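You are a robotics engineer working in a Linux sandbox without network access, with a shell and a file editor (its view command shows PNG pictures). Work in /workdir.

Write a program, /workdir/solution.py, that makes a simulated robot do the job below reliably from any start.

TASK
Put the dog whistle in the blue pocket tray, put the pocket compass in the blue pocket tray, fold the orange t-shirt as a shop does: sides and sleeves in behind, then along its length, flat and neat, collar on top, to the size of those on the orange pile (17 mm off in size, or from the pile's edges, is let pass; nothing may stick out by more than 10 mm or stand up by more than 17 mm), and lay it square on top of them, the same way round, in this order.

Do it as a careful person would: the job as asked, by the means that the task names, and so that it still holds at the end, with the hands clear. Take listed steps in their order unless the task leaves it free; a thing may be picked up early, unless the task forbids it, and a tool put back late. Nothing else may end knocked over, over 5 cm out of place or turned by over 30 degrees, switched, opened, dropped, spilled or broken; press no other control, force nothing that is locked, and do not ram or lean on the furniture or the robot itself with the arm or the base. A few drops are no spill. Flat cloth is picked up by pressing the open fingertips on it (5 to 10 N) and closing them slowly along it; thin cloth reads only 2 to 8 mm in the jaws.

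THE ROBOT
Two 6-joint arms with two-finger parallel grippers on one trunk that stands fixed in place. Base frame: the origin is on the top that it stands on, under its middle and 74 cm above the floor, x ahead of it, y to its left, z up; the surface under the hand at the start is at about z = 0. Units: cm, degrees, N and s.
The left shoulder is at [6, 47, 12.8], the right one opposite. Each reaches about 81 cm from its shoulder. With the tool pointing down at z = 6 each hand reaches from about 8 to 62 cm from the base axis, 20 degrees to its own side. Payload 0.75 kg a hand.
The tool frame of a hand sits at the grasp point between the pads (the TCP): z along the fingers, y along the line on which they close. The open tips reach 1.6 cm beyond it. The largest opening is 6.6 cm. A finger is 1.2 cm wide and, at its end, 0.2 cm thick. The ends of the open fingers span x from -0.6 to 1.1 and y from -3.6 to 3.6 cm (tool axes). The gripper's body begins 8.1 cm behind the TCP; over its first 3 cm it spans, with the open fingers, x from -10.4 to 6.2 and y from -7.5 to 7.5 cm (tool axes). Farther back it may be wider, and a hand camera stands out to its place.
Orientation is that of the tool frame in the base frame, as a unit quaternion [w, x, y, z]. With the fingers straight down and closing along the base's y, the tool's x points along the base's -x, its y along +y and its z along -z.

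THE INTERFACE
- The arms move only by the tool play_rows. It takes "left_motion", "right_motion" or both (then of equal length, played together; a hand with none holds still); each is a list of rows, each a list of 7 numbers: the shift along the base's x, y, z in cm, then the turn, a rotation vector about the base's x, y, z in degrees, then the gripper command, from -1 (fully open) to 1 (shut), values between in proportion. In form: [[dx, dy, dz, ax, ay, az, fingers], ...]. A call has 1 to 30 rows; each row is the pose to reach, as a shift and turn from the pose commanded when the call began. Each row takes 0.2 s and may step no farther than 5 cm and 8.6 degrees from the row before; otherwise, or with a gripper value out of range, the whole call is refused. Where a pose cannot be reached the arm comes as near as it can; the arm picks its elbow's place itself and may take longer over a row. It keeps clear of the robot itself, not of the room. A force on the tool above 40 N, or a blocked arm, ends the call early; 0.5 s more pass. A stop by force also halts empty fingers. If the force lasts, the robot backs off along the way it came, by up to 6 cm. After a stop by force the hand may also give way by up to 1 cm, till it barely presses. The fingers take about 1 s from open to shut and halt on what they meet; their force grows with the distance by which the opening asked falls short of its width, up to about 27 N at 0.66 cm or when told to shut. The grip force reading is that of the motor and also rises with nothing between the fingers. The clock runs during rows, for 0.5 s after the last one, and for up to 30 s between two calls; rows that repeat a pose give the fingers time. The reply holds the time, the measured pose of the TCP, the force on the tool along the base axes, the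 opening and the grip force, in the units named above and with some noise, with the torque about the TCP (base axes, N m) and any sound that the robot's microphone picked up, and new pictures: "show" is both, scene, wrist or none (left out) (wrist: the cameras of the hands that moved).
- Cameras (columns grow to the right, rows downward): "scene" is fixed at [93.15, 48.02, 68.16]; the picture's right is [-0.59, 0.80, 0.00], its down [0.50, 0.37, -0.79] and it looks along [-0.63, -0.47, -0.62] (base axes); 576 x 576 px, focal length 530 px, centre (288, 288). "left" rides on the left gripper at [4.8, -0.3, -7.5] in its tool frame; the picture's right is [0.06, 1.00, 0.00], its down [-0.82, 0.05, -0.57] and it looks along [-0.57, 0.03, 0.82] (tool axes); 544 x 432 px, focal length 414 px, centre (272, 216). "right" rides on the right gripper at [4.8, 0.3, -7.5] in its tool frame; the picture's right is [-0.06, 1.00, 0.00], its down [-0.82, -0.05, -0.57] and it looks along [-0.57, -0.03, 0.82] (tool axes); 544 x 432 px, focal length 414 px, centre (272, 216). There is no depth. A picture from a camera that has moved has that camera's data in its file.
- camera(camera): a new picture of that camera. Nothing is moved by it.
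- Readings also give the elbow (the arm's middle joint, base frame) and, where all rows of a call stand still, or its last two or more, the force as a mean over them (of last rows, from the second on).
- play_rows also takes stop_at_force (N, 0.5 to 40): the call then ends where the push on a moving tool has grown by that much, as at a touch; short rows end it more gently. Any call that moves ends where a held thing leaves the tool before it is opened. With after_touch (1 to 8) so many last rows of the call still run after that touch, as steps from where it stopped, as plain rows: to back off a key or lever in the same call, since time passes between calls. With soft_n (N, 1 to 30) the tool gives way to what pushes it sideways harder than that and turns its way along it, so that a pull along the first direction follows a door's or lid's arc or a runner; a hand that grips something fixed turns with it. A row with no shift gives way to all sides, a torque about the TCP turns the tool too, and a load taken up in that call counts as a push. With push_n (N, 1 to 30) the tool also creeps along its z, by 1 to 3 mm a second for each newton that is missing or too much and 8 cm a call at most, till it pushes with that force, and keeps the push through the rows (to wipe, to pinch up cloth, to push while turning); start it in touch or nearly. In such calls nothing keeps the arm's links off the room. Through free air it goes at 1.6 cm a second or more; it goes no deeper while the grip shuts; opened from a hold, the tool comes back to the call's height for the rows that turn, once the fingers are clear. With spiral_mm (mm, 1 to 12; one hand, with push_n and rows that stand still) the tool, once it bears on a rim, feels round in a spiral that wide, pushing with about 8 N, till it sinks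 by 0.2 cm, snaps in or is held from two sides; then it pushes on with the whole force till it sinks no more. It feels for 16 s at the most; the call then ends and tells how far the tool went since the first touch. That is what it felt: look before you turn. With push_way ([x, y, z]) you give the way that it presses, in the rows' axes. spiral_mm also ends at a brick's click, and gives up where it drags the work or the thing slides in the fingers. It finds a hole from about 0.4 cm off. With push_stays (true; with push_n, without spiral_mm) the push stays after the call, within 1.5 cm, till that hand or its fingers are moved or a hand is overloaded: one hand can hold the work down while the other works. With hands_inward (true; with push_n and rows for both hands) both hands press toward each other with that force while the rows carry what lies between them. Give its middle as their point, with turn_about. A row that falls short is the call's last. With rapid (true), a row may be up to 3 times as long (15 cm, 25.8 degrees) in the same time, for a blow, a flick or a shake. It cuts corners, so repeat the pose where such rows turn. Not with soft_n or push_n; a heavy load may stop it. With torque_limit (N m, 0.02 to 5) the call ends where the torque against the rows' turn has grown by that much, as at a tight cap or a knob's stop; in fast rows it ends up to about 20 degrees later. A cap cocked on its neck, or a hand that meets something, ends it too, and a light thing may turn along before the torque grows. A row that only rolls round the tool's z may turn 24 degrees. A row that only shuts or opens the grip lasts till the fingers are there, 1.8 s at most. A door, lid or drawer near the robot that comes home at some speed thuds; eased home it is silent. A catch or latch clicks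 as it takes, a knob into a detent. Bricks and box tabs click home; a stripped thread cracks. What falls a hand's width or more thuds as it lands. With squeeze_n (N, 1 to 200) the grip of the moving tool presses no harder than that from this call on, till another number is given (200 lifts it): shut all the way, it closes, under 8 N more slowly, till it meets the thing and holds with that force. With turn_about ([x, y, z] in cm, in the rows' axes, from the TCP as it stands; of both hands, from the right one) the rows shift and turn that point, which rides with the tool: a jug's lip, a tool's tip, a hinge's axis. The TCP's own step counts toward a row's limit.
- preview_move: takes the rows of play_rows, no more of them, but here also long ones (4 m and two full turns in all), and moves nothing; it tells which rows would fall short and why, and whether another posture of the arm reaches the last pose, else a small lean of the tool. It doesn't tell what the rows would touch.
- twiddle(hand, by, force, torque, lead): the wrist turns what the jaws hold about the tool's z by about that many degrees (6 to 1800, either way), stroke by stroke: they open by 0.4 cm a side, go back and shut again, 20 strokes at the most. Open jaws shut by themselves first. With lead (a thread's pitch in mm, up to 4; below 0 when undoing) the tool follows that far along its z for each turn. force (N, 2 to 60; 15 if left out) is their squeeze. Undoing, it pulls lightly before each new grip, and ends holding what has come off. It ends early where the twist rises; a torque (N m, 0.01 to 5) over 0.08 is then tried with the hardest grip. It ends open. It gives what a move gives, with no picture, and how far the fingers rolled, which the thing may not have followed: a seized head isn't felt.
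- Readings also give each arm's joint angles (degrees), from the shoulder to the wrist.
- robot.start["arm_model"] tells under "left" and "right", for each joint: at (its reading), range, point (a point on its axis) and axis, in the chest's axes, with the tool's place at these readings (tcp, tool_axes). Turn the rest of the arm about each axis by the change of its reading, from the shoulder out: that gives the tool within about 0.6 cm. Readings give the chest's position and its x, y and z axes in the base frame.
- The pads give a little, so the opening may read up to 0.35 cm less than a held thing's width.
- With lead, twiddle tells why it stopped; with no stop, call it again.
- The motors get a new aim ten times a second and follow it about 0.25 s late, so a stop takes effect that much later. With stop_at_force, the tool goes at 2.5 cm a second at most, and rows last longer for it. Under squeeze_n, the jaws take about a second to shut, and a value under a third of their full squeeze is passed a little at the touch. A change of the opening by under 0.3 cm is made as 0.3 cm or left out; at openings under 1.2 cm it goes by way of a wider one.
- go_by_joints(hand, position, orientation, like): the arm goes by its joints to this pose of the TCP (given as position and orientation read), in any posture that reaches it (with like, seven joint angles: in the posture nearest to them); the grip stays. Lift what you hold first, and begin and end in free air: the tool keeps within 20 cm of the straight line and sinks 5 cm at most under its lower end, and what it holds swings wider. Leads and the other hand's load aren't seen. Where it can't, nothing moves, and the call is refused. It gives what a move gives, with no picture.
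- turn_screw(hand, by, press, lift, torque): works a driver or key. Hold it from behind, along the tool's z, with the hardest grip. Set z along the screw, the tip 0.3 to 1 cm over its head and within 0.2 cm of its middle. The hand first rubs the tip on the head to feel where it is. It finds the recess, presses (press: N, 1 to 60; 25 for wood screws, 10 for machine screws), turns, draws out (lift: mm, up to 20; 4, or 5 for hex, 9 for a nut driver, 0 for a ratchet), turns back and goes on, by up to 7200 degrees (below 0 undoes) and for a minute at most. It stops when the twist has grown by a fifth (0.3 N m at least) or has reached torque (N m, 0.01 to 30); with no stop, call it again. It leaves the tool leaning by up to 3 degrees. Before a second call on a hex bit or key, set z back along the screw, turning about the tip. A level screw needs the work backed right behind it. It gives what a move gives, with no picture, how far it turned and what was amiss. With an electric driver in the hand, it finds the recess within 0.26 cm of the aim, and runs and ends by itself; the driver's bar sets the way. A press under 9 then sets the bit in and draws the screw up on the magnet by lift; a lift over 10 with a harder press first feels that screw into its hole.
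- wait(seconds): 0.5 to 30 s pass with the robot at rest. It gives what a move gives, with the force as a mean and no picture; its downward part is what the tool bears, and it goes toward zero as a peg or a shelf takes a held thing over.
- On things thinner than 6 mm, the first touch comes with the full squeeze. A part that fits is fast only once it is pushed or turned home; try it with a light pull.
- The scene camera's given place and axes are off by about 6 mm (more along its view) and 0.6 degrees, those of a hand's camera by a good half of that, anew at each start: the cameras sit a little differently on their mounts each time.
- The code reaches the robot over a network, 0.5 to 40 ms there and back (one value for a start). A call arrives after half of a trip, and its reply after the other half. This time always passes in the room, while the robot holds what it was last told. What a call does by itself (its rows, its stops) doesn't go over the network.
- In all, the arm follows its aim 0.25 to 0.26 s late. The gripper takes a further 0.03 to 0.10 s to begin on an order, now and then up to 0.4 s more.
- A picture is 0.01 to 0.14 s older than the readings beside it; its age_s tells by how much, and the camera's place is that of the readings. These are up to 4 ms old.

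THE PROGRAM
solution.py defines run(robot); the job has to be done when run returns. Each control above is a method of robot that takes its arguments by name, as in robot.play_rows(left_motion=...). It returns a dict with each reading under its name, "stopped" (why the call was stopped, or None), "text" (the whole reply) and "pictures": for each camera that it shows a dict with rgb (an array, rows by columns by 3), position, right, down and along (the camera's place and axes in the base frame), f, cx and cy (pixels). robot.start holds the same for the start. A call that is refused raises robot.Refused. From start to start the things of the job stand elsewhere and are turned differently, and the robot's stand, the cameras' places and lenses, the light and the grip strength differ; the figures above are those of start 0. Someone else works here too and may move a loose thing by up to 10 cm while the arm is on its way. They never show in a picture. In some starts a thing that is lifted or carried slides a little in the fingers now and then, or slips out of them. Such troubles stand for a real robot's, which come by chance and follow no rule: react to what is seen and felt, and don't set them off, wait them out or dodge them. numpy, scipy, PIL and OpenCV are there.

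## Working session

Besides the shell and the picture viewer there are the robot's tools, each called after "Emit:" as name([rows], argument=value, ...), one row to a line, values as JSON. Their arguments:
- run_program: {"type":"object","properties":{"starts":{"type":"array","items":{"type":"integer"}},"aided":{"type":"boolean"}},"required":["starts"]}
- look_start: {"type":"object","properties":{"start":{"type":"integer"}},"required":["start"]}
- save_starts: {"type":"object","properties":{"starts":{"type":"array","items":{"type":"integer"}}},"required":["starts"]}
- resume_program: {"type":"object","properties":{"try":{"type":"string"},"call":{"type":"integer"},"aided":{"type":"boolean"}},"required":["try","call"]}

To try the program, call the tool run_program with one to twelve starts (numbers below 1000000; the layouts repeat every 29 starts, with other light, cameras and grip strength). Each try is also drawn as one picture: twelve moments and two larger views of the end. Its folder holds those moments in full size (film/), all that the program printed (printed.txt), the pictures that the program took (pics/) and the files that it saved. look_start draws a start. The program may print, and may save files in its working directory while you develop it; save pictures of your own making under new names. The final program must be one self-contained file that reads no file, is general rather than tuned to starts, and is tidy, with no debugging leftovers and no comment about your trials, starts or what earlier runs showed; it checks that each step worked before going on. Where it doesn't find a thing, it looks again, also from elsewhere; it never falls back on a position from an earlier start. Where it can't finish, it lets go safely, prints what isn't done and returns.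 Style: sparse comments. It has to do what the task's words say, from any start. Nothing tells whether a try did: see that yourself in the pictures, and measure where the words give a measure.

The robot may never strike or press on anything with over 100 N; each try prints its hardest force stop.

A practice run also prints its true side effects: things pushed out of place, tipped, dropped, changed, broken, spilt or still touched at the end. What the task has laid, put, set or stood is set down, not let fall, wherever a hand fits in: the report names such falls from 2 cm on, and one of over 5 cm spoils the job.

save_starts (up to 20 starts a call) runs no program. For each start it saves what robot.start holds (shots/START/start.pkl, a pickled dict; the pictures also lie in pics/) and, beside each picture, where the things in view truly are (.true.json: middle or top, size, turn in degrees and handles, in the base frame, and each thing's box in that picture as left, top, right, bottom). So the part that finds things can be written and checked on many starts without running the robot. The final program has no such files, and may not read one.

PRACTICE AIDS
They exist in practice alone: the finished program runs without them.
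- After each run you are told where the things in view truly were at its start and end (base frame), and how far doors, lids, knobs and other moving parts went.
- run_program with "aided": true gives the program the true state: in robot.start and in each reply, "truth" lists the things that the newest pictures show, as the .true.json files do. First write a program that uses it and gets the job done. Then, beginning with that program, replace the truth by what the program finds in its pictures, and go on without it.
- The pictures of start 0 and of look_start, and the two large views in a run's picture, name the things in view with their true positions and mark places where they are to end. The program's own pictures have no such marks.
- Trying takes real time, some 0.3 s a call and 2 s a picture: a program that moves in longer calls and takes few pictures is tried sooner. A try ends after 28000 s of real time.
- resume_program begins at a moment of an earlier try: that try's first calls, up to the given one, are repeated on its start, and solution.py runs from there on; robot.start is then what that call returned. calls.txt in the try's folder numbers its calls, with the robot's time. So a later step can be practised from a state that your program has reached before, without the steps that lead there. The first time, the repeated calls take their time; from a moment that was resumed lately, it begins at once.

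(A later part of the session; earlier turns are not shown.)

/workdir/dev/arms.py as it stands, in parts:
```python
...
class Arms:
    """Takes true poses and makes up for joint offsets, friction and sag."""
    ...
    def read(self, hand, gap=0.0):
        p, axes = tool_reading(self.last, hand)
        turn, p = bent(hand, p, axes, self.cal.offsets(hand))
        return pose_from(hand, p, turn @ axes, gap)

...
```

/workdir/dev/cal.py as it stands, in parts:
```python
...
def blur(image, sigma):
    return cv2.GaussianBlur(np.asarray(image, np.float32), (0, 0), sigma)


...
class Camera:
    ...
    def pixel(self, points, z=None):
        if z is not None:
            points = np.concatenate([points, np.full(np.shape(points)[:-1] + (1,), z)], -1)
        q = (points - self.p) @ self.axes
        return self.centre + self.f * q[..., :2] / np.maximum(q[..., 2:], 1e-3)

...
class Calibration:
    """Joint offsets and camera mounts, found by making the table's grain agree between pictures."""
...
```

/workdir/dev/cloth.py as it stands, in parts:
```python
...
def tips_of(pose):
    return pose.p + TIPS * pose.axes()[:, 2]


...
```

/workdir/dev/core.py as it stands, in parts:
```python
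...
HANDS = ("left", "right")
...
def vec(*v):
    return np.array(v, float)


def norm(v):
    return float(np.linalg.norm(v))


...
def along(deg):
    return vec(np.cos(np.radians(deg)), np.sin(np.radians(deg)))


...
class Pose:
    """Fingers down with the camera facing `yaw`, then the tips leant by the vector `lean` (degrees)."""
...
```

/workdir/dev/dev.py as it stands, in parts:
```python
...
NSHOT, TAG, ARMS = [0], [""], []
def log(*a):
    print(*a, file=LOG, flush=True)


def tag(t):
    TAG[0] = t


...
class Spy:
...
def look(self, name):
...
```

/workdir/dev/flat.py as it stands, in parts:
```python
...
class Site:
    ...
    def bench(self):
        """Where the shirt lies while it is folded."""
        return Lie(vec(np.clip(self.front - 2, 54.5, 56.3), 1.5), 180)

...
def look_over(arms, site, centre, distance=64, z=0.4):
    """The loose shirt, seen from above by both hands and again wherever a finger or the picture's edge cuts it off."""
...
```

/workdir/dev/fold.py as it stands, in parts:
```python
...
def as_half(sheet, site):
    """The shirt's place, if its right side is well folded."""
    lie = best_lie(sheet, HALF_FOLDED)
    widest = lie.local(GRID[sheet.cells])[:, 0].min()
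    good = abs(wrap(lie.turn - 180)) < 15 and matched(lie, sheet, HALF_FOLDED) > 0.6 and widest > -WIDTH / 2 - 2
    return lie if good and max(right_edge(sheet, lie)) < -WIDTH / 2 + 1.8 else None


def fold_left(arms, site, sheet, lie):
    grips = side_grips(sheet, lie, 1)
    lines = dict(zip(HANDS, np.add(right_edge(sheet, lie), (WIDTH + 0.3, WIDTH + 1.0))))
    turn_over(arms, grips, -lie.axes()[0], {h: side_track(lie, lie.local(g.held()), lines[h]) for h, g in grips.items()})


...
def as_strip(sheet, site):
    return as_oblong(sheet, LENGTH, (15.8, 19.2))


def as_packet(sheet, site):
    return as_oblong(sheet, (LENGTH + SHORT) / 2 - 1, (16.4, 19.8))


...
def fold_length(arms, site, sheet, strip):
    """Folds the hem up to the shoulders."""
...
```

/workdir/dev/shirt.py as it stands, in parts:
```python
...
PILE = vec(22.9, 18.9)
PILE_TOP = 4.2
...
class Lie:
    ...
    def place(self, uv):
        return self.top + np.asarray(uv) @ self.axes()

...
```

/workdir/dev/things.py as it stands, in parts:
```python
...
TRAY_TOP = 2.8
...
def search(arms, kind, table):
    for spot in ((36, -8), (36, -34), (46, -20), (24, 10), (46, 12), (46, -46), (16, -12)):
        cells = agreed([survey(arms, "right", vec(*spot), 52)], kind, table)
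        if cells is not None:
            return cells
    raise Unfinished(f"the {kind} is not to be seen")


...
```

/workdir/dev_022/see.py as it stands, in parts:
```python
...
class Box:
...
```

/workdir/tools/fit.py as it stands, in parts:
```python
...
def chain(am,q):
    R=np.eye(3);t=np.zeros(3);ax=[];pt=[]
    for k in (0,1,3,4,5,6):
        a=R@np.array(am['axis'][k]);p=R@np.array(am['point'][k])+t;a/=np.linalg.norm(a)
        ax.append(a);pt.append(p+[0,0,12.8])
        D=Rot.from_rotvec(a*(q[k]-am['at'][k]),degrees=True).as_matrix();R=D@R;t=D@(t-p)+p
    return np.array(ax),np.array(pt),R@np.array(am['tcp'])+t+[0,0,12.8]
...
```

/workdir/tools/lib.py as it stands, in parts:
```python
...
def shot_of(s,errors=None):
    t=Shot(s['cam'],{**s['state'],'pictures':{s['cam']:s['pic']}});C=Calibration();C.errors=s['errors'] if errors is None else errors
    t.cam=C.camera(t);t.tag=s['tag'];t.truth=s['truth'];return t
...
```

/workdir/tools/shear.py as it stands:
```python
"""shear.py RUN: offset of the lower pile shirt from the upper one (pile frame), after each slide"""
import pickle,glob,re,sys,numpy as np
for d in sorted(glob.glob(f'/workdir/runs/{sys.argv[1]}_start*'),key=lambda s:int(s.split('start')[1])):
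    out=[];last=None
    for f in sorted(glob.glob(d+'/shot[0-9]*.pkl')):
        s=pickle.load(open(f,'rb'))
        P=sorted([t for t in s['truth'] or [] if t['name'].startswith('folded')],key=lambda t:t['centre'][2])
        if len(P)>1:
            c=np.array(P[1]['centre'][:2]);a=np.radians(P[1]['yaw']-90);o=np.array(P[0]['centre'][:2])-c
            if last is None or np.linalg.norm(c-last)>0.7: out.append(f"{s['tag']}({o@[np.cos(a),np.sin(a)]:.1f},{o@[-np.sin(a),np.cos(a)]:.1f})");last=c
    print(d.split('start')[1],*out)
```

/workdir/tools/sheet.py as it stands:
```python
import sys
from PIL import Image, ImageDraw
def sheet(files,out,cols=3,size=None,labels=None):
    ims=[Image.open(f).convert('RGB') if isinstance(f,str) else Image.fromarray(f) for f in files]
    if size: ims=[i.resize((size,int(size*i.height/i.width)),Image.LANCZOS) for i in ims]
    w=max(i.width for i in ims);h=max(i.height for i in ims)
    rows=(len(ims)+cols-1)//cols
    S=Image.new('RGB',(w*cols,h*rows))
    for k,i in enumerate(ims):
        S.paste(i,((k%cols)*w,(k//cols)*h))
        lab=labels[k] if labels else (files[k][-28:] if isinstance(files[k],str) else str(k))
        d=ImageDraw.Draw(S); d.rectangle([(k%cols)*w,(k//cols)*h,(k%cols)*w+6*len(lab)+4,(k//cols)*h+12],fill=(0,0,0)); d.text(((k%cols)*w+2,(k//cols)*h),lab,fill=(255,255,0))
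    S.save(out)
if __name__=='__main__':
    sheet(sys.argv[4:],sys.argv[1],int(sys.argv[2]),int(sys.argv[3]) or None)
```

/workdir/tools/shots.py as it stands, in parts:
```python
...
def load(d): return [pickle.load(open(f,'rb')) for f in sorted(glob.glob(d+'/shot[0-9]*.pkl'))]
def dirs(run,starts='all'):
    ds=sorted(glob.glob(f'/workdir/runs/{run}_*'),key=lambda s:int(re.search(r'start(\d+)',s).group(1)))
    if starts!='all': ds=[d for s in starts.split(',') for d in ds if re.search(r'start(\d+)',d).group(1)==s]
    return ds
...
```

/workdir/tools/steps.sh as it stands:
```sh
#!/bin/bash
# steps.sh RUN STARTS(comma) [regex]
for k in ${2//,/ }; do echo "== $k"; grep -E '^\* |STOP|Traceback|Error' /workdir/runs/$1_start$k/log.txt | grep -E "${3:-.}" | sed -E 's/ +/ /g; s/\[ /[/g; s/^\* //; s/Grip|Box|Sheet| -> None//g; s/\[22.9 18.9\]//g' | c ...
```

```bash
cd /workdir; grep -rn "def resumed" -A16 dev_022 old 2>/dev/null | head -30; sed -n 1,6p runs/024_start7/calls.txt; grep -n "shot 2[0-9] " runs/024_start7/log.txt; grep -E "wait|camera" runs/024_start7/calls.txt | sed -n '42,60p'; cat tools/build.sh; cat dev/things.py
```

```text
old/dev_020/dev.py:83:def resumed(robot, folder, n):
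old/dev_020/dev.py-84-    A = Arms.__new__(Arms)
old/dev_020/dev.py-85-    d = pickle.load(open(f"/workdir/runs/{folder}/arms{n:03d}.pkl", "rb"))
old/dev_020/dev.py-86-    A.robot, A.last, A.settled, A.cal = Spy(robot), robot.start, True, Calibration()
old/dev_020/dev.py-87-    A.obstacles = {}
old/dev_020/dev.py-88-    A.cal.errors, A.way, A.trim, A.sent = d["errors"], d["way"], d["trim"], d["sent"]
old/dev_020/dev.py-89-    A.aim = {h: Pose(**q) for h, q in d["aim"].items()}
old/dev_020/dev.py-90-    A.look("scene")
old/dev_020/dev.py-91-    T = [t for t in A.truth if t["name"].startswith("folded")]
old/dev_020/dev.py-92-    T.sort(key=lambda t: -t["centre"][2])
old/dev_020/dev.py-93-    return A, Box(vec(*T[0]["centre"][:2]), along(T[0]["yaw"] - 90), vec(22.9, 18.9))
old/dev_020/dev.py-94-
old/dev_020/dev.py-95-
old/dev_020/dev.py-96-def run(robot):
old/dev_020/dev.py-97-    try:
old/dev_020/dev.py-98-        trial(robot)
old/dev_020/dev.py-99-    except Exception:
1 1.8 s play_rows
2 2.9 s wait
3 2.9 s camera
4 3.1 s camera
5 5.8 s play_rows
6 6.9 s wait
88:   shot 20 left shake1 t=195.8
103:   shot 21 left hem1 t=228.2
105:   shot 22 right hem1 t=233.3
120:   shot 23 left right1 t=256.5
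122:   shot 24 right right1 t=261.1
124:   shot 25 left right1 t=266.1
141:   shot 26 left left1 t=291.1
143:   shot 27 right left1 t=295.4
145:   shot 28 left left1 t=300.0
159:   shot 29 left length1 t=322.4
119 256.5 s wait
120 256.5 s camera
122 261.1 s wait
123 261.1 s camera
125 266.1 s wait
126 266.1 s camera
135 291.1 s wait
136 291.1 s camera
138 295.4 s wait
139 295.4 s camera
141 300.0 s wait
142 300.1 s camera
150 322.4 s wait
151 322.4 s camera
153 327.7 s wait
154 327.8 s camera
157 332.1 s wait
158 332.2 s camera
163 349.8 s wait
#!/bin/bash
cd /workdir; cat $(for f in "$@"; do echo dev/$f.py; done) > solution.py; python3 -c "import ast;ast.parse(open('solution.py').read())"; date


PARKED = {"left": vec(24, 42, 32), "right": vec(24, -40, 32)}
CARRY = 3.9
TRAY_TOP = 2.8


def other(hand):
    return HANDS[hand == "left"]


def parked(*hands):
    return {h: facing(h, PARKED[h]) for h in hands}


def above(hand, pose, height):
    return eased(hand, pose.up(height))


def raised(arms, hands, z):
    return {h: above(h, arms.aim[h], max(0, z - arms.aim[h].p[2])) for h in hands}


def survey(arms, hand, target, distance=60):
    arms.go(raised(arms, [hand], 16), {hand: view_pose(hand, target, distance, arms.aim[hand])}, strict=False)
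    return arms.look(hand)


def first_look(arms):
    """Pictures from many postures, for the calibration and for finding the things."""
    shots = [Shot(name, arms.robot.start) for name in arms.robot.start["pictures"]]
    rng = np.random.default_rng(0)
    stations = [((22, 17, 20), 70), ((42, 17, 22), -100), ((30, 16, 24), -10)]
    for attempt in range(3):
        for (x, y, z), roll in stations:
            spots = {h: vec(x, y * side, z) for h, side in zip(HANDS, (1, -1))}
            arms.go({h: facing(h, p, bearing(h, p) + roll * np.sign(p[1])) for h, p in spots.items()})
            shots += [arms.look(h) for h in HANDS]
        if attempt == 0:
            arms.go({h: view_pose(h, vec(30, 30 * side), 58, arms.aim[h]) for h, side in zip(HANDS, (1, -1))})
            shots += [arms.look(name) for name in (*HANDS, "scene")]
            for h in HANDS:
                shots.append(survey(arms, h, vec(34, 0), 56))
                arms.go(parked(h))
        arms.calibrate(shots)
        if max(arms.cal.tip_doubt(h) for h in HANDS) < 0.35:
            break
        stations = [(rng.uniform((18, 15, 18), (42, 20, 30)), rng.uniform(-100, 100)) for _ in range(3)]
    return shots


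def search(arms, kind, table):
    for spot in ((36, -8), (36, -34), (46, -20), (24, 10), (46, 12), (46, -46), (16, -12)):
        cells = agreed([survey(arms, "right", vec(*spot), 52)], kind, table)
        if cells is not None:
            return cells
    raise Unfinished(f"the {kind} is not to be seen")


def close_look(arms, kind, guess, table):
    """Looks at the thing from near by, and searches for it if it has gone."""
    for _ in range(3):
        if guess is None:
            guess = middle(search(arms, kind, table))
        for distance in (42, 52) if kind == "tray" else (27, 38):
            shot = survey(arms, "right", guess, distance)
            found = [c for c in sightings(shot, kind) if table.holds(middle(c))]
            if found:
                return shot, min(found, key=lambda c: norm(middle(c) - guess))
        guess = None
    raise Unfinished(f"the {kind} is not to be seen from near by")


def square_lean(hand, p, yaw, gap):
    """The pose with the least lean that keeps both fingertips at one height."""
    poses = [Pose(p, yaw, lean * along(yaw), gap) for lean in sorted(range(-28, 49, 2), key=abs)]
    return min(poses, key=lambda q: max(0, strain(hand, q)))


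def clutter(shot, cells):
    """The places of whatever else lies round a thing."""
    busy = shot.cam.plan((shot.dark() | shot.brass() | shot.blue() | shot.orange()) & ~shot.hidden(), 1.0) > 0.5
    return np.vstack([GRID[busy & ~grown(cells, 5)], vec(-99, 0)])


def grasp_for(hand, shot, cells):
    depth = blur(ndimage.distance_transform_edt(cells), 1)
    centre = GRID[depth > depth.max() - 0.5].mean(0)
    own, others = GRID[cells] - centre, clutter(shot, cells) - centre
    best = (np.inf, None)
    for roll in range(-90, 91, 10):
        yaw = bearing(hand, centre) + roll
        across = left_of(along(yaw))
        span = (own @ across)[np.abs(own @ along(yaw)) < 1.1]
        gap = min(OPEN, np.ptp(span) + 2.4)
        pose = square_lean(hand, at(centre, 1.9), yaw, gap)
        crowd = ((np.abs(others @ along(yaw)) < 1.6) & (np.abs(others @ across) < gap / 2 + 1.2)).sum()
        cost = np.ptp(span) + 0.1 * crowd + max(0, strain(hand, pose)) + 0.03 * norm(pose.lean) + 0.003 * abs(roll)
        best = min(best, (cost, pose), key=lambda b: b[0])
    return best[1]


def check_thing(arms, hand):
    if arms.gap(hand) < 0.25:
        raise Mishap("the hand is empty")


def pick_up(arms, hand, pose):
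    arms.go(raised(arms, [hand], 14), {hand: above(hand, pose, 7)}, {hand: pose.up(2.6), "pace": 3})
    arms.settle([hand], 0.25, (1, 1, 0))
    arms.move({hand: pose, "rows": 2})
    arms.settle([hand], 0.3)
    shut = pose.but(gap=0)
    arms.move({hand: shut}, {hand: shut.up(CARRY), "rows": 2})
    check_thing(arms, hand)


def set_down(arms, hand, pose, pile):
    """Carries the thing low over the table, round the pile, and lowers it to the pose."""
    start = arms.aim[hand]
    end = pose.to(pose.p, start.p[2])

    def cost(via):
        line = np.vstack([np.linspace(start.p, via.p, 12), np.linspace(via.p, end.p, 12)])[:, :2]
        return (norm(via.p - start.p) + norm(end.p - via.p) + 0.1 * norm(via.p - (start.p + end.p) / 2)
                + 2 * np.maximum(0, 6 - pile.outside(line)).sum() + 5 * max(0, strain(hand, via)))

    via = min((eased(hand, end.to((start.p + end.p) / 2 + at(shift, 0))) for shift in product(range(-12, 13, 3), repeat=2)), key=cost)
    arms.move({hand: via})
    arms.settle([hand], 0.4, (0, 0, 1))
    check_thing(arms, hand)
    arms.move({hand: end})
    arms.settle([hand], 0.3, (1, 1, 0))
    check_thing(arms, hand)
    arms.move({hand: pose, "rows": 3})
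    arms.settle([hand], 0.4)
    loose = pose.but(gap=min(OPEN, arms.gap(hand) + 1.2))
    arms.move({hand: loose, "rows": 2}, {hand: above(hand, loose, 9)})


def place_in_tray(grasp, cells, width, tray, end):
    """The pose that has the held thing, and room for the fingers, at one end of the tray."""
    best = (np.inf, None)
    for turn in range(-170, 171, 10):
        spin = turned((0, 0, turn))[:2, :2]
        lean = spin @ grasp.lean * min(1, 24 / (norm(grasp.lean) + 1e-6))
        fingers = np.outer((-1, 1), left_of(along(grasp.yaw))) * (width / 2 + 1.5)
        local = tray.local(np.vstack([GRID[cells] - grasp.p[:2], fingers]) @ spin.T + tray.centre)
        low, high = local.min(0), local.max(0)
        spot = tray.point(*(vec(end * tray.size[0] * 0.21, 0) - (low + high) / 2))
        pose = Pose(at(spot, grasp.p[2] + 0.5), grasp.yaw + turn, lean, 0)
        cost = (high - low)[0] + 2 * max(0, (high - low)[1] - tray.size[1] + 2) + max(0, strain("right", pose))
        best = min(best, (cost + 0.02 * abs(wrap(pose.yaw - bearing("right", spot))), pose), key=lambda b: b[0])
    return best[1]


def bring_nearer(arms, shot, cells, pile):
    """The left hand moves a thing that the right one can't reach; gives its new place."""
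    grasp, others = grasp_for("left", shot, cells), clutter(shot, cells)
    poses = [grasp.but(p=at(spot, grasp.p[2]), gap=0) for spot in product(range(24, 50, 3), range(-9, 13, 3))]
    pose = min(poses, key=lambda q: max(0, strain("left", q)) + max(0, norm(q.p - SHOULDER["right"]) - 60) + 0.1 * norm(q.p - grasp.p)
               + 3 * max(0, 7 - np.linalg.norm(others - q.p[:2], axis=1).min()))
    arms.go(parked("right"))
    pick_up(arms, "left", grasp)
    set_down(arms, "left", pose, pile)
    arms.go(parked("left"))
    return pose.p[:2]


def in_tray(shot, kind, tray):
    plain = np.abs(shot.tint).max(-1) < 0.25
    rim = plain & (shot.grey < -0.45) if kind == "whistle" else shot.brass()
    body = rim if kind == "whistle" else rim | (plain & (shot.grey > -0.1))
    beyond = tray.outside(GRID)
    inside = (shot.cam.plan(grown(body, -1), 1.5) > 0.5) & (beyond < 0)
    joined = ndimage.binary_propagation(inside, mask=inside | (shot.cam.plan(rim, 2.5) > 0.5))
    return inside.sum() * CELL ** 2 > (1.2 if kind == "whistle" else 7) and (joined & (beyond > 0.6)).sum() * CELL ** 2 < 0.6


def see_tray(arms, guess, table):
    shot, cells = close_look(arms, "tray", guess, table)
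    return shot, box_round(GRID[cells]).toward(vec(0.2, 1))


def open_hands(arms):
    """Lowers a thing that is still held, lets go and lifts both hands."""
    for h in HANDS:
        pose = arms.aim[h]
        if pose.gap == 0 and arms.gap(h) > 0.25 and pose.p[2] < 8:
            arms.move({h: pose.to(pose.p, 2.2), "rows": 3}, strict=False, stop_at_force=20)
        arms.move({h: arms.aim[h].but(gap=min(OPEN, max(pose.gap, arms.gap(h) + 1.2))), "rows": 2})
        arms.go(raised(arms, [h], 16))
    arms.go(parked("left"))


def stow(arms, kind, end, guess, tray, table, pile):
    """Puts a thing at one end of the tray; gives the tray as it was last seen."""
    for _ in range(7):
        try:
            shot, cells = close_look(arms, kind, guess, table)
            guess, grasp = middle(cells), grasp_for("right", shot, cells)
            if strain("right", grasp) > max(0, strain("left", grasp_for("left", shot, cells))):
                guess = bring_nearer(arms, shot, cells, pile)
                continue
            pick_up(arms, "right", grasp)
            set_down(arms, "right", place_in_tray(grasp, cells, arms.gap("right"), tray, end), pile)
        except Mishap:
            guess = arms.aim["right"].p[:2] if arms.aim["right"].p[2] < 12 else guess
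            open_hands(arms)
        shot, tray = see_tray(arms, tray.centre, table)
        if in_tray(shot, kind, tray):
            return tray
    raise Unfinished(f"the {kind} could not be put in the tray")
```

```bash
cd /workdir
cat > dev/resume.py <<'EOF'


def resumed(robot, folder, n, front=61.5):
    """State as after shot n of that try (resume at the wait before it)."""
    A = Arms.__new__(Arms)
    d = pickle.load(open(f"/workdir/runs/{folder}/arms{n:03d}.pkl", "rb"))
    A.robot, A.last, A.settled, A.cal = Spy(robot), robot.start, True, Calibration()
    A.cal.errors, A.way, A.trim, A.sent = d["errors"], d["way"], d["trim"], d["sent"]
    A.aim = {h: Pose(**q) for h, q in d["aim"].items()}
    ARMS[:] = [A]
    A.look("scene")
    T = sorted([t for t in A.truth if t["name"].startswith("folded")], key=lambda t: -t["centre"][2])
    R = [t for t in A.truth if "tray" in t["name"]]
    pile = Box(vec(*T[0]["centre"][:2]), along(T[0]["yaw"] - 90), PILE)
    tray = Box(vec(*R[0]["top"][:2]), along(R[0]["yaw"]), vec(15.1, 10.1)) if R else Box(vec(55, -50), vec(0, 1), vec(15, 10))
    A.obstacles = {"pile": (pile, PILE_TOP), "tray": (tray, TRAY_TOP)}
    return A, Site(pile, tray, front)


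FILM = [False]
_whole = Arms.move


def filmed(self, *legs, **options):
    holding = all(q.gap < 3.1 for leg in legs for h, q in leg.items() if h in HANDS)
    if FILM[0] and holding and "push_n" not in options:
        for leg in legs:
            _whole(self, leg, **options)
            self.look("scene")
            log("     tips", *(f"{h[0]} {tips_of(self.read(h))} yaw {self.aim[h].yaw:.0f} lean {self.aim[h].lean}" for h in HANDS if h in leg))
    else:
        _whole(self, *legs, **options)
        if FILM[0] and "push_n" in options:
            self.look("scene")
            log("     tips", *(f"{h[0]} {tips_of(self.read(h))} yaw {self.aim[h].yaw:.0f} lean {self.aim[h].lean}" for h in HANDS))


Arms.move = filmed


def run(robot):
    try:
        trial(robot)
    except Exception:
        log(traceback.format_exc())
        print("EXC", traceback.format_exc().splitlines()[-1][:100])
EOF
cat > dev/e25.py <<'EOF'


def trial(robot):
    A, site = resumed(robot, "024_start7", 25)
    tag("half")
    sheet = look_over(A, site, site.bench().place((0, 22)), 64, 0.4)
    lie = as_half(sheet, site)
    FILM[0] = True
    fold_left(A, site, sheet, lie)
    FILM[0] = False
    sheet = look_over(A, site, site.bench().place((0, 22)), 56, 1.0)
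    strip = as_strip(sheet, site)
    FILM[0] = True
    fold_length(A, site, sheet, strip)
    FILM[0] = False
    sheet = look_over(A, site, site.bench().place((0, 12)), 46, 1.5)
    as_packet(sheet, site)
EOF
tools/build.sh core cal arms see things shirt cloth flat fold pile job dev resume e25
```

```text
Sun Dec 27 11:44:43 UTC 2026
```

Emit:
resume_program(try="024_start7", call=125, aided=true)

```text
start 7: the program ran to its end; ended at 384 s after 103 calls; force stops 0; side effects: none; picture: runs/025_start7/film.png
truly, at the start (base frame, cm): dog whistle middle [46.4, 1.2, 0.9], turned -124.0 degrees; blue pocket tray top [53.6, -26.5, 0.4], turned 82.0 degrees; pocket compass middle [27.1, 3.9, 0.9], turned -15.0 degrees; orange t-shirt middle [38.7, 33.3, 2.2], its own corners (two of the hem, then the upper outer ends) [[43.3, 33.3, 0.1], [38.6, 34.9, 2.2], [49.0, 30.8, 0.3], [38.4, 41.4, 0.1]], the middle of its top edge [32.8, 22.1, 0.4], 24% lying open; folded orange t-shirt middle [31.5, -28.2, 3.1], turned 60.0 degrees; folded orange t-shirt middle [30.7, -28.5, 1.0], turned 57.0 degrees; pocket tray middle [53.6, -26.5, 1.4], turned 82.0 degrees
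truly, at the end (base frame, cm): dog whistle middle [51.7, -29.4, 1.3], turned -172.0 degrees; blue pocket tray top [52.8, -26.4, 0.4], turned 83.0 degrees; pocket compass middle [53.3, -23.5, 1.3], turned -51.0 degrees; orange t-shirt middle [42.9, 0.8, 1.4], its own corners (two of the hem, then the upper outer ends) [[53.6, -2.0, 1.1], [53.8, 3.2, 0.3], [47.7, -1.1, 1.3], [47.2, 3.3, 0.9]], the middle of its top edge [53.4, 2.1, 0.2], 25% lying open; folded orange t-shirt middle [31.5, -28.2, 3.1], turned 60.0 degrees; pocket tray middle [52.8, -26.4, 1.4], turned 83.0 degrees; folded orange t-shirt middle [30.7, -28.5, 1.0], turned 57.0 degrees
```

```bash
cd /workdir; grep -E 'tips|^\*|push' runs/025_start7/log.txt | sed -E 's/r=[0-9]+ //; s/tr=\[[^]]*\] //g; s/  */ /g; s/\[ /[/g' | cut -c1-150; cat > tools/reel.py <<'EOF'
"""reel.py OUT COLS RUN STARTS TAGREGEX x y z half [size]: scene shots cropped round a point"""
exec(open('/workdir/tools/lib.py').read())
out,cols,run,starts,tag=sys.argv[1:6];x,y,z,half=map(float,sys.argv[6:10]);size=int(sys.argv[10]) if len(sys.argv)>10 else 300;ims=[];labs=[]
for r in run.split('+'):
  for d in dirs(r,starts):
    for i,s in enumerate(load(d)):
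        if s['cam']=='scene' and re.search(tag,s['tag']):
            sh=shot_of(s);u=sh.cam.pixel(vec(x,y),z);h=half*sh.cam.f/norm(sh.cam.p-vec(x,y,z));k=size/2/h
            im=cv2.warpAffine(sh.rgb,np.float32([[k,0,size/2-k*u[0]],[0,k,size/2-k*u[1]]]),(size,size),flags=cv2.INTER_CUBIC)
            g=np.log(im.astype(np.float32).mean(-1)+4);ims.append(np.uint8(np.clip(im*np.exp(np.clip(1.2*(g-blur(g,8)),-.3,.3))[...,None],0,255)));labs.append(f"{r} #{i} {s['tag']}")
contact(ims,out,int(cols),None,labs)
EOF
OMP_NUM_THREADS=1 python tools/reel.py view/a.png 4 025 7 left 20 7 4 17 340;  OMP_NUM_THREADS=1 python tools/reel.py view/b.png 4 025 7 length 33 0 5 25 340
```

```text
* t=266.1 look_over [34.3 1.5] 64 0.4 -> Sheet(area 1065 ink 0)
* lie Lie([54.5 3. ] 181) match 0.47 hem 0.64 Box([32.9 7.2] 180 [43.8 28.5])
* t=283.4 right_edge Sheet(area 1065 ink 0) Lie([54.4 1.5] 179) -> (-8.7 -8.6)
* t=283.4 as_half Sheet(area 1065 ink 0) -> Lie([54.4 1.5] 179)
* t=283.4 right_edge Sheet(area 1065 ink 0) Lie([54.4 1.5] 179) -> (-8.7 -8.6)
 t=294.2 push l p=[46.5 19.1 2. ] e=[0. 0. 0.] F=[-11. 9. 8.] w=0.34 | r p=[13.1 15.1 2.1] e=[0. 0. 0.] F=[-2. 24. 6.] w=0.23
 tips l [46.6 19.1 0.4] yaw -10 lean [0. -0.] r [13.4 15.6 0.6] yaw 54 lean [10.5 14.6]
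 tips l [45.8 18. 2.1] yaw -8 lean [2.3 -0.3] r [13.7 13.9 0.6] yaw 41 lean [9.5 15.7]
 tips l [45.9 16.1 4.4] yaw -5 lean [4.6 -0.5] r [13.8 12.9 1. ] yaw 27 lean [8.4 16.8]
 tips l [46. 13.1 7.4] yaw -3 lean [7. -0.8] r [13.8 11.7 1.9] yaw 13 lean [7.4 17.9]
 tips l [46. 10. 7.2] yaw -1 lean [9.3 -1.1] r [13.6 10.6 2.9] yaw -1 lean [6.4 19. ]
 tips l [46. 6.8 6.9] yaw 2 lean [11.6 -1.3] r [13.4 9.5 3.2] yaw -14 lean [5.3 20.1]
 tips l [46. 4.1 5.7] yaw 4 lean [13.9 -1.6] r [13.4 8.4 2.8] yaw -28 lean [4.3 21.1]
 tips l [45.9 1.9 3.5] yaw 7 lean [16.2 -1.9] r [13.4 7.7 2.1] yaw -42 lean [3.3 22.2]
 tips l [46.1 1.3 1.4] yaw 9 lean [18.6 -2.2] r [13.7 7.4 1.3] yaw -56 lean [2.2 23.3]
 tips l [46. 1.2 1.4] yaw 9 lean [18.6 -2.2] r [13.7 7.2 1.2] yaw -56 lean [2.2 23.3]
 tips l [46.4 -0.7 1.8] yaw 9 lean [18.6 -2.2] r [11.8 6.2 1.6] yaw -56 lean [2.2 23.3]
 tips l [46.2 -0.4 8.7] yaw 9 lean [22.4 -6.8] r [11.6 6.5 10.1] yaw -56 lean [2.2 23.3]
* t=283.4 fold_left Sheet(area 1065 ink 0) Lie([54.4 1.5] 179) -> None
* t=324.2 look_over [34.3 1.5] 56 1.0 -> Sheet(area 703 ink 0)
* lie Lie([54.1 -6.7] 180) match 0.30 hem 0.51 Box([32.7 1.2] 179 [43.3 17.2])
* t=337.2 as_strip Sheet(area 703 ink 0) -> Box([32.8 1.4] 178 [43.1 17. ])
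 t=344.9 push l p=[14.1 7.2 2.1] e=[0. 0. 0.] F=[-5. 5. 11.] w=0.49 | r p=[14. -4.7 2.3] e=[0. 0. 0.] F=[-3. -5. 10.] w=0.29
 tips l [14.1 6.5 0.6] yaw -92 lean [-0.8 -24. ] r [14.1 -3.9 1. ] yaw 88 lean [1. 30.]
 tips l [16. 7.5 5.5] yaw -92 lean [-1.5 -24.7] r [15.7 -4.9 5.2] yaw 88 lean [0.4 29.3]
 tips l [20. 7.1 9.7] yaw -92 lean [-2.1 -25.4] r [19.6 -5. 9.8] yaw 88 lean [-0.3 28.5]
 tips l [25.5 7. 13.2] yaw -92 lean [-2.8 -26.2] r [25.3 -5. 12.9] yaw 88 lean [-0.9 27.8]
 tips l [32.8 7. 14.3] yaw -92 lean [-3.4 -26.9] r [32.1 -5. 14.2] yaw 88 lean [-1.6 27.1]
 tips l [39.6 6.9 13.4] yaw -92 lean [-4.1 -27.6] r [39. -4.8 13.6] yaw 88 lean [-2.2 26.3]
 tips l [45.4 6.8 11.1] yaw -92 lean [-4.7 -28.4] r [45. -4.8 11. ] yaw 88 lean [-2.9 25.6]
 tips l [49.2 6.9 7. ] yaw -92 lean [-5.4 -29.1] r [48.4 -4.9 6.6] yaw 88 lean [-3.5 24.9]
 tips l [50.6 6.7 2.2] yaw -92 lean [-6. -29.8] r [49.6 -5.1 2.2] yaw 88 lean [-4.2 24.2]
 tips l [50.8 6.9 2. ] yaw -92 lean [-6. -29.8] r [49.7 -5.1 2. ] yaw 88 lean [-4.2 24.2]
 tips l [52.6 6.7 2.6] yaw -92 lean [-6. -29.8] r [51.8 -5.4 2.5] yaw 88 lean [-2.7 25.5]
 tips l [52.9 6.6 10. ] yaw -92 lean [-3. -32.4] r [51.8 -5.6 9.8] yaw 88 lean [0.3 28.2]
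* t=337.2 fold_length Sheet(area 703 ink 0) Box([32.8 1.4] 178 [43.1 17. ]) -> None
* t=373.8 look_over [44.3 1.5] 46 1.5 -> Sheet(area 357 ink 0)
* lie Lie([76. -6.9] 179) match 0.39 hem 0.53 Box([43.8 0.9] 180 [21.5 17.2])
* t=383.5 as_packet Sheet(area 357 ink 0) -> Box([43.9 0.9] 180 [21.2 17.3])
```

View /workdir/view/a.png

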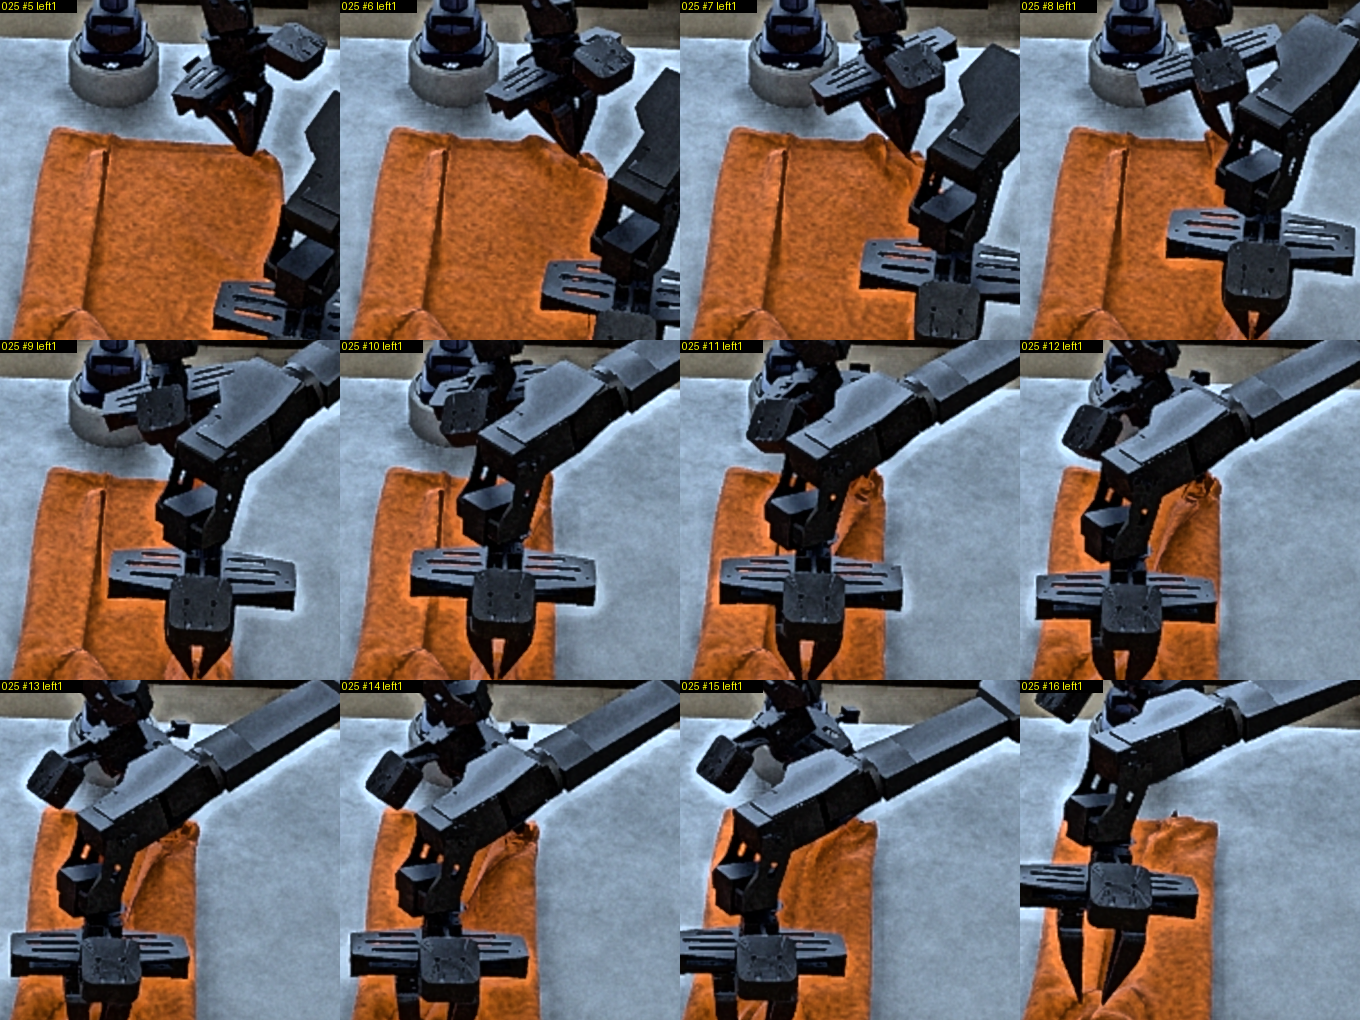

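View /workdir/view/b.png

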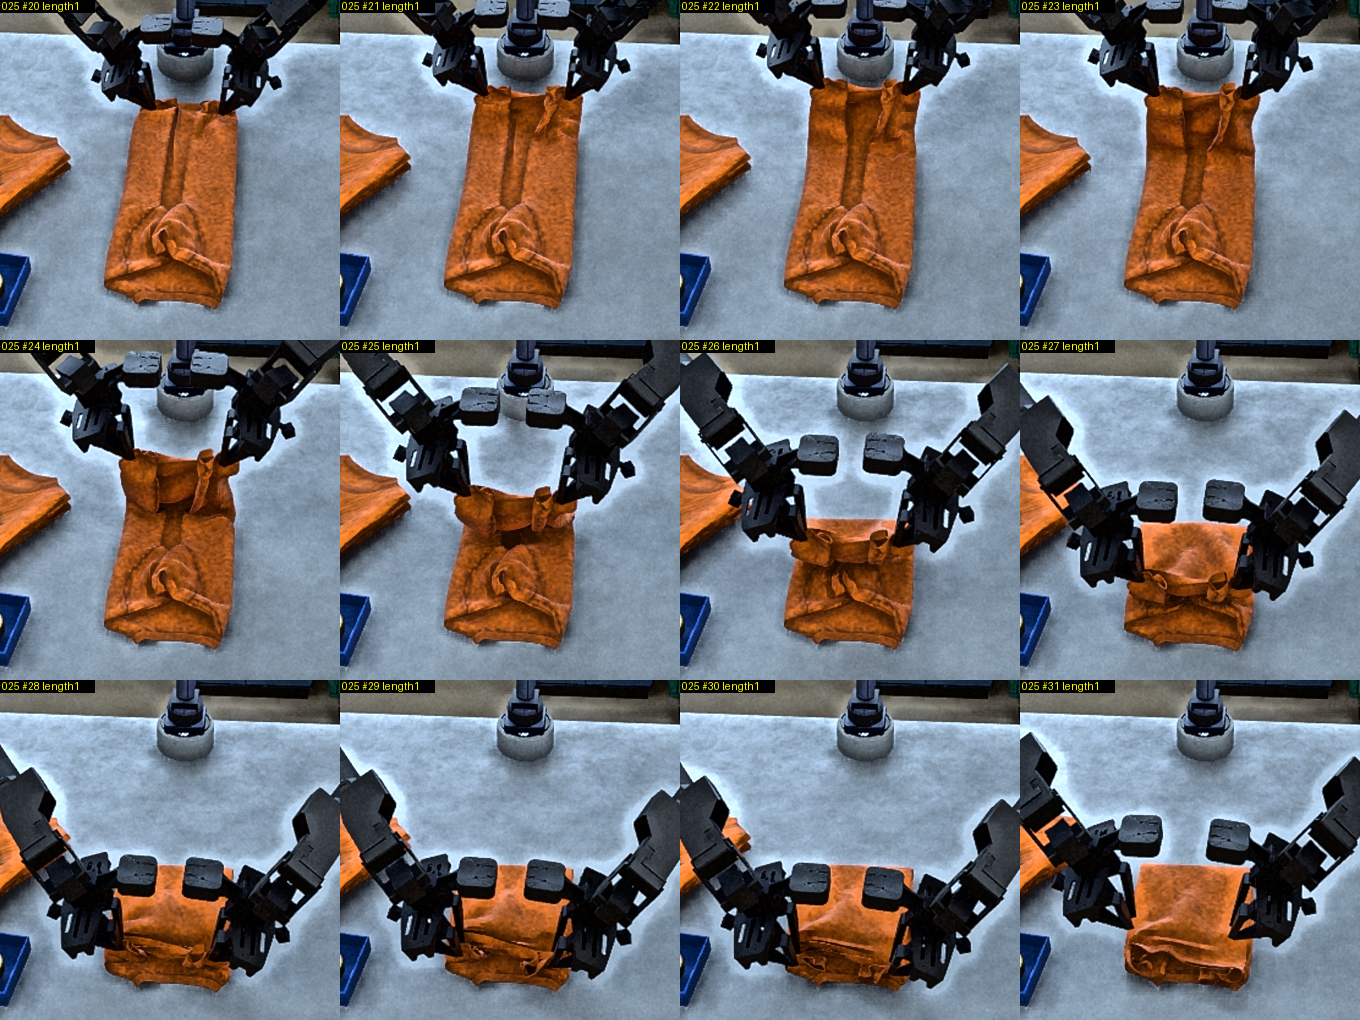

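```bash
cd /workdir; OMP_NUM_THREADS=1 python tools/final.py view/a.png 6 024 4,6,7,14,19,20,23,28,13 'back'; for k in 4 6 7 13 14 19 20 23 28; do echo $k $(grep -o "top_z': [0-9.]*" runs/024_start$k/log.txt | tail -3 | cut -d' ' -f2); done
```

```text
4 8.0 7.8 7.4
6 8.3 8.4 7.7
7 8.4 8.6 7.7
13 8.3 8.1 8.0
14 8.4 8.1 7.8
19 8.0 8.0 7.8
20 8.0 8.0 7.8
23 8.2 8.3 7.6
28 8.8 8.6 7.8
```

View /workdir/view/a.png

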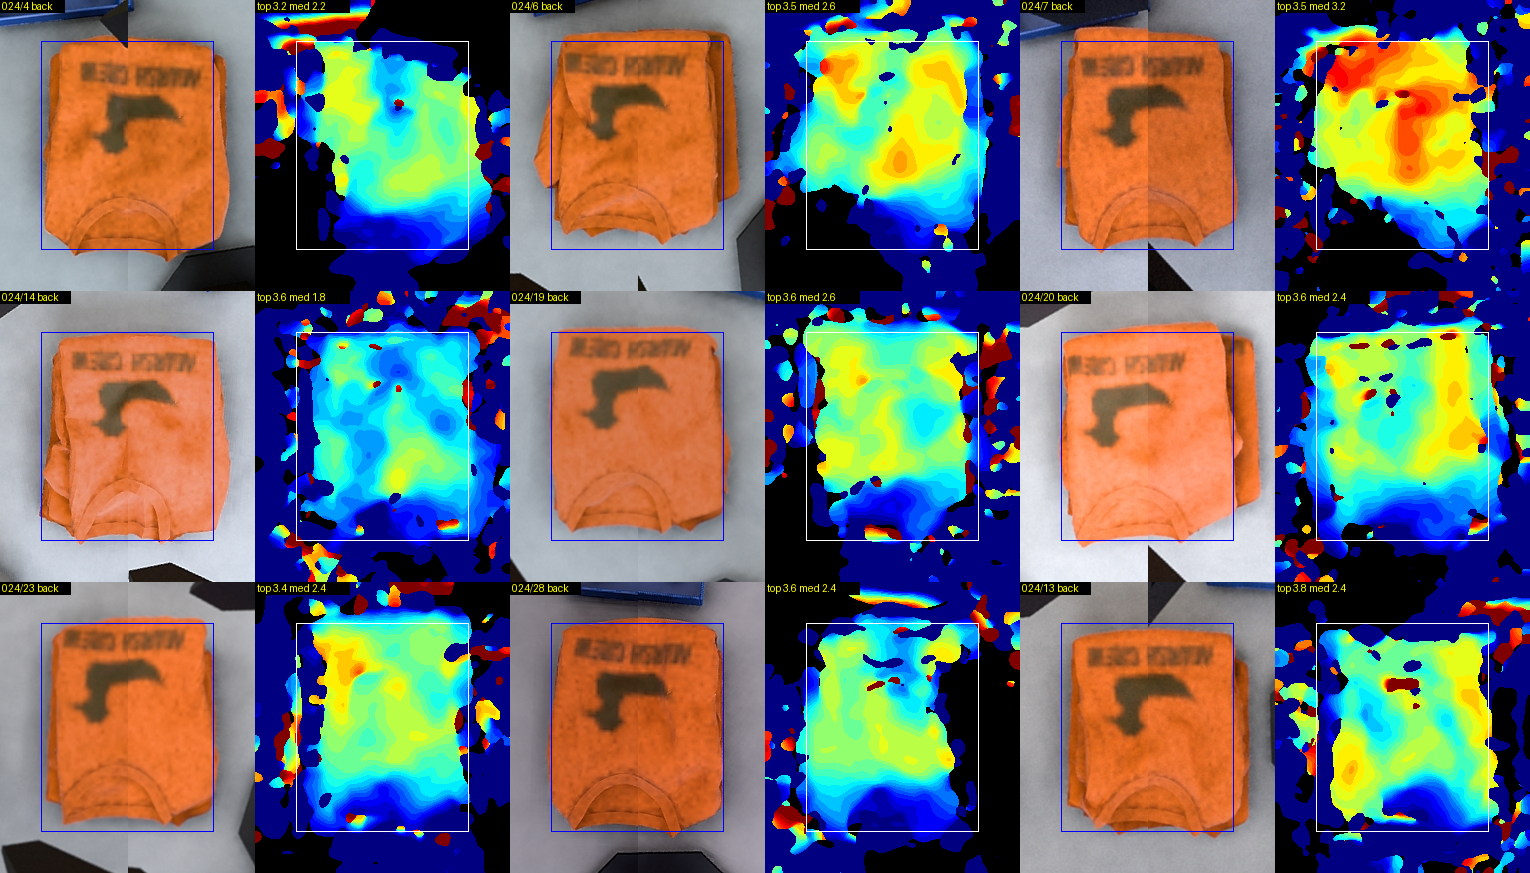

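```bash
cd /workdir; for k in 2 4 6 7 13 14 19 20 23 27 28; do grep -B9 -E ' lay_on_pile' runs/024_start$k/log.txt | grep -E 'push' | awk -v k=$k '{print k, $0}' | sed -E 's/r=[0-9]+ //; s/tr=\[[^]]*\] //g; s/e=\[[^]]*\] //g; s/  */ /g; s/\[ /[/g' | cut -c1-170; done; echo; grep -n -B6 -A6 STOP runs/024_start2/log.txt | sed -E 's/r=[0-9]+ //; s/tr=\[[^]]*\] //g; s/  */ /g; s/\[ /[/g' | cut -c1-170; python - <<'EOF'
import pickle,glob
last=None
for f in sorted(glob.glob('runs/024_start2/shot[0-9]*.pkl')):
    s=pickle.load(open(f,'rb'))
    P=[(t['top'],t['yaw']) for t in s['truth'] or [] if t['name']=='blue pocket tray']
    if P and P!=last: print(f[-7:-4],s['tag'],s['state']['clock'],P); last=P
EOF
```

```text
2 t=480.7 push l p=[35.4 6.6 2.4] F=[-4. 2. 9.] w=0.58 | r p=[37.3 -6.7 2.6] F=[-10. -7. 8.] w=0.7
4 t=453.2 push l p=[34.2 8.2 2.3] F=[-11. 8. 8.] w=0.65 | r p=[36.2 -5.1 2.5] F=[-9. -7. 9.] w=0.32
4 t=879.5 push l p=[37.2 7.4 2.3] F=[-11. 8. 8.] w=0.65 | r p=[37.4 -5.7 2.5] F=[-10. -6. 7.] w=0.58
6 t=422.8 push l p=[38.2 9.1 2.5] F=[-10. 8. 8.] w=0.79 | r p=[36.8 -4.6 2.5] F=[-10. -8. 9.] w=0.22
6 t=1104.2 push l p=[36.3 7.5 2.5] F=[-8. 9. 6.] w=0.0 | r p=[36.5 -6. 1.9] F=[-12. -12. 7.] w=0.0
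6 t=1130.4 push l p=[41.3 11.8 2.3] F=[-12. 8. 9.] w=0.58 | r p=[37.5 -0.6 2.5] F=[-10. -10. 8.] w=0.65
7 t=374.4 push l p=[34.3 5.8 2.4] F=[-10. 8. 9.] w=0.65 | r p=[37.1 -7.1 2.8] F=[-11. -8. 10.] w=0.65
13 t=372.9 push l p=[37.8 9.6 2.1] F=[-11. 6. 9.] w=0.56 | r p=[36.6 -4.3 2.4] F=[-11. -9. 8.] w=0.47
13 t=791.1 push l p=[37.6 6.9 2.2] F=[-10. 7. 8.] w=0.62 | r p=[37.1 -6.4 2.5] F=[-9. -6. 9.] w=0.6
14 t=969.7 push l p=[32.9 9.1 2.5] F=[-10. 8. 8.] w=0.63 | r p=[33. -4. 2.4] F=[-9. -9. 8.] w=0.56
19 t=461.7 push l p=[36.1 8.9 2.2] F=[-11. 7. 9.] w=0.68 | r p=[37.5 -4.8 2.5] F=[-10. -8. 10.] w=0.53
20 t=644.2 push l p=[33.6 6.5 2.4] F=[-10. 7. 7.] w=0.57 | r p=[36.2 -6.7 2.9] F=[-10. -9. 9.] w=0.6
23 t=1117.6 push l p=[35.2 7.3 2.4] F=[-11. 8. 8.] w=0.64 | r p=[36.4 -5.3 2.4] F=[-10. -8. 8.] w=0.64
27 t=350.0 push l p=[32.8 7.7 2.3] F=[-10. 8. 7.] w=0.72 | r p=[35.3 -5. 2.1] F=[-12. -9. 8.] w=0.68
27 t=924.7 push l p=[34.2 7.9 2.4] F=[-10. 8. 8.] w=0.64 | r p=[34.6 -5.7 2.5] F=[-11. -9. 8.] w=0.36
28 t=386.0 push l p=[37.9 7.7 2.1] F=[-10. 7. 8.] w=0.62 | r p=[38.5 -5.4 2.8] F=[-10. -8. 9.] w=0.68

000 cal1 2.6 [([52.4, -31.8, 0.4], 72.0)]
017 stow1 121.1 [([55.4, -43.8, 0.4], 85.0)]
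```

```bash
cd /workdir; tools/steps.sh 024 2 'see_tray|pick_up|set_down|in_tray|stow|nearer'; grep -n -i -B3 -A2 "stop\|blocked" runs/024_start2/log.txt | head -20; grep -i -n "force\|stop" runs/024_start2/calls.txt | head; cat runs/024_start2/printed.txt | head;  tools/steps.sh 024 all 2>/dev/null | head -0; grep -c STOP runs/024_*/log.txt
```

```text
== 2
t=61.5 see_tray [52.3 -31.7] -> ( ([52.3 -31.5] 72 [15.1 10.1]))
t=74.7 pick_up right FAILED the hand is empty
t=87.6 see_tray [52.3 -31.5] -> ( ([52.3 -31.5] 72 [15.2 10.1]))
t=91.6 in_tray whistle ([52.3 -31.5] 72 [15.2 10.1]) -> 
t=98.3 pick_up right
t=106.1 set_down right ([29.5 -32.3] -15 )
t=116.5 see_tray [52.3 -31.5] -> ( ([55.4 -43.4] 86 [15.2 10.1]))
t=146.3 in_tray whistle ([55.4 -43.4] 86 [15.2 10.1]) -> 
t=165.9 pick_up right
t=174.7 set_down right ([29.5 -32.3] -15 )
t=182.9 see_tray [55.4 -43.4] -> ( ([55.4 -43.4] 86 [15.2 10.1]))
t=187.0 in_tray whistle ([55.4 -43.4] 86 [15.2 10.1]) -> 
t=71.2 stow whistle -1 [39.6 -8.5] ([52.3 -31.5] 72 [15.1 10.1]) ([29.5 -32.3] -15 ) -> ([55.4 -43.4] 86 [15.2 10.1])
t=191.0 pick_up right
t=199.1 set_down right ([29.5 -32.3] -15 )
t=206.8 see_tray [55.4 -43.4] -> ( ([55.3 -43.4] 86 [15.1 10.1]))
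t=210.8 in_tray compass ([55.3 -43.4] 86 [15.1 10.1]) -> 
t=187.0 stow compass 1 [44.6 7.7] ([55.4 -43.4] 86 [15.2 10.1]) ([29.5 -32.3] -15 ) -> ([55.3 -43.4] 86 [15.1 10.1])
Stopped: the t-shirt could not be spread out.
Not done: folding the t-shirt and laying it square on the pile.
runs/024_start12/log.txt:0
runs/024_start13/log.txt:0
runs/024_start14/log.txt:0
runs/024_start19/log.txt:0
runs/024_start2/log.txt:0
runs/024_start20/log.txt:0
runs/024_start23/log.txt:0
runs/024_start27/log.txt:0
runs/024_start28/log.txt:0
runs/024_start4/log.txt:0
runs/024_start6/log.txt:0
runs/024_start7/log.txt:0
```

```bash
cd /workdir; OMP_NUM_THREADS=1 python tools/chain.py view/a.png 024 2,6,20,27,19,28 3.7 hem,right,left
```

```text
(no output)
```

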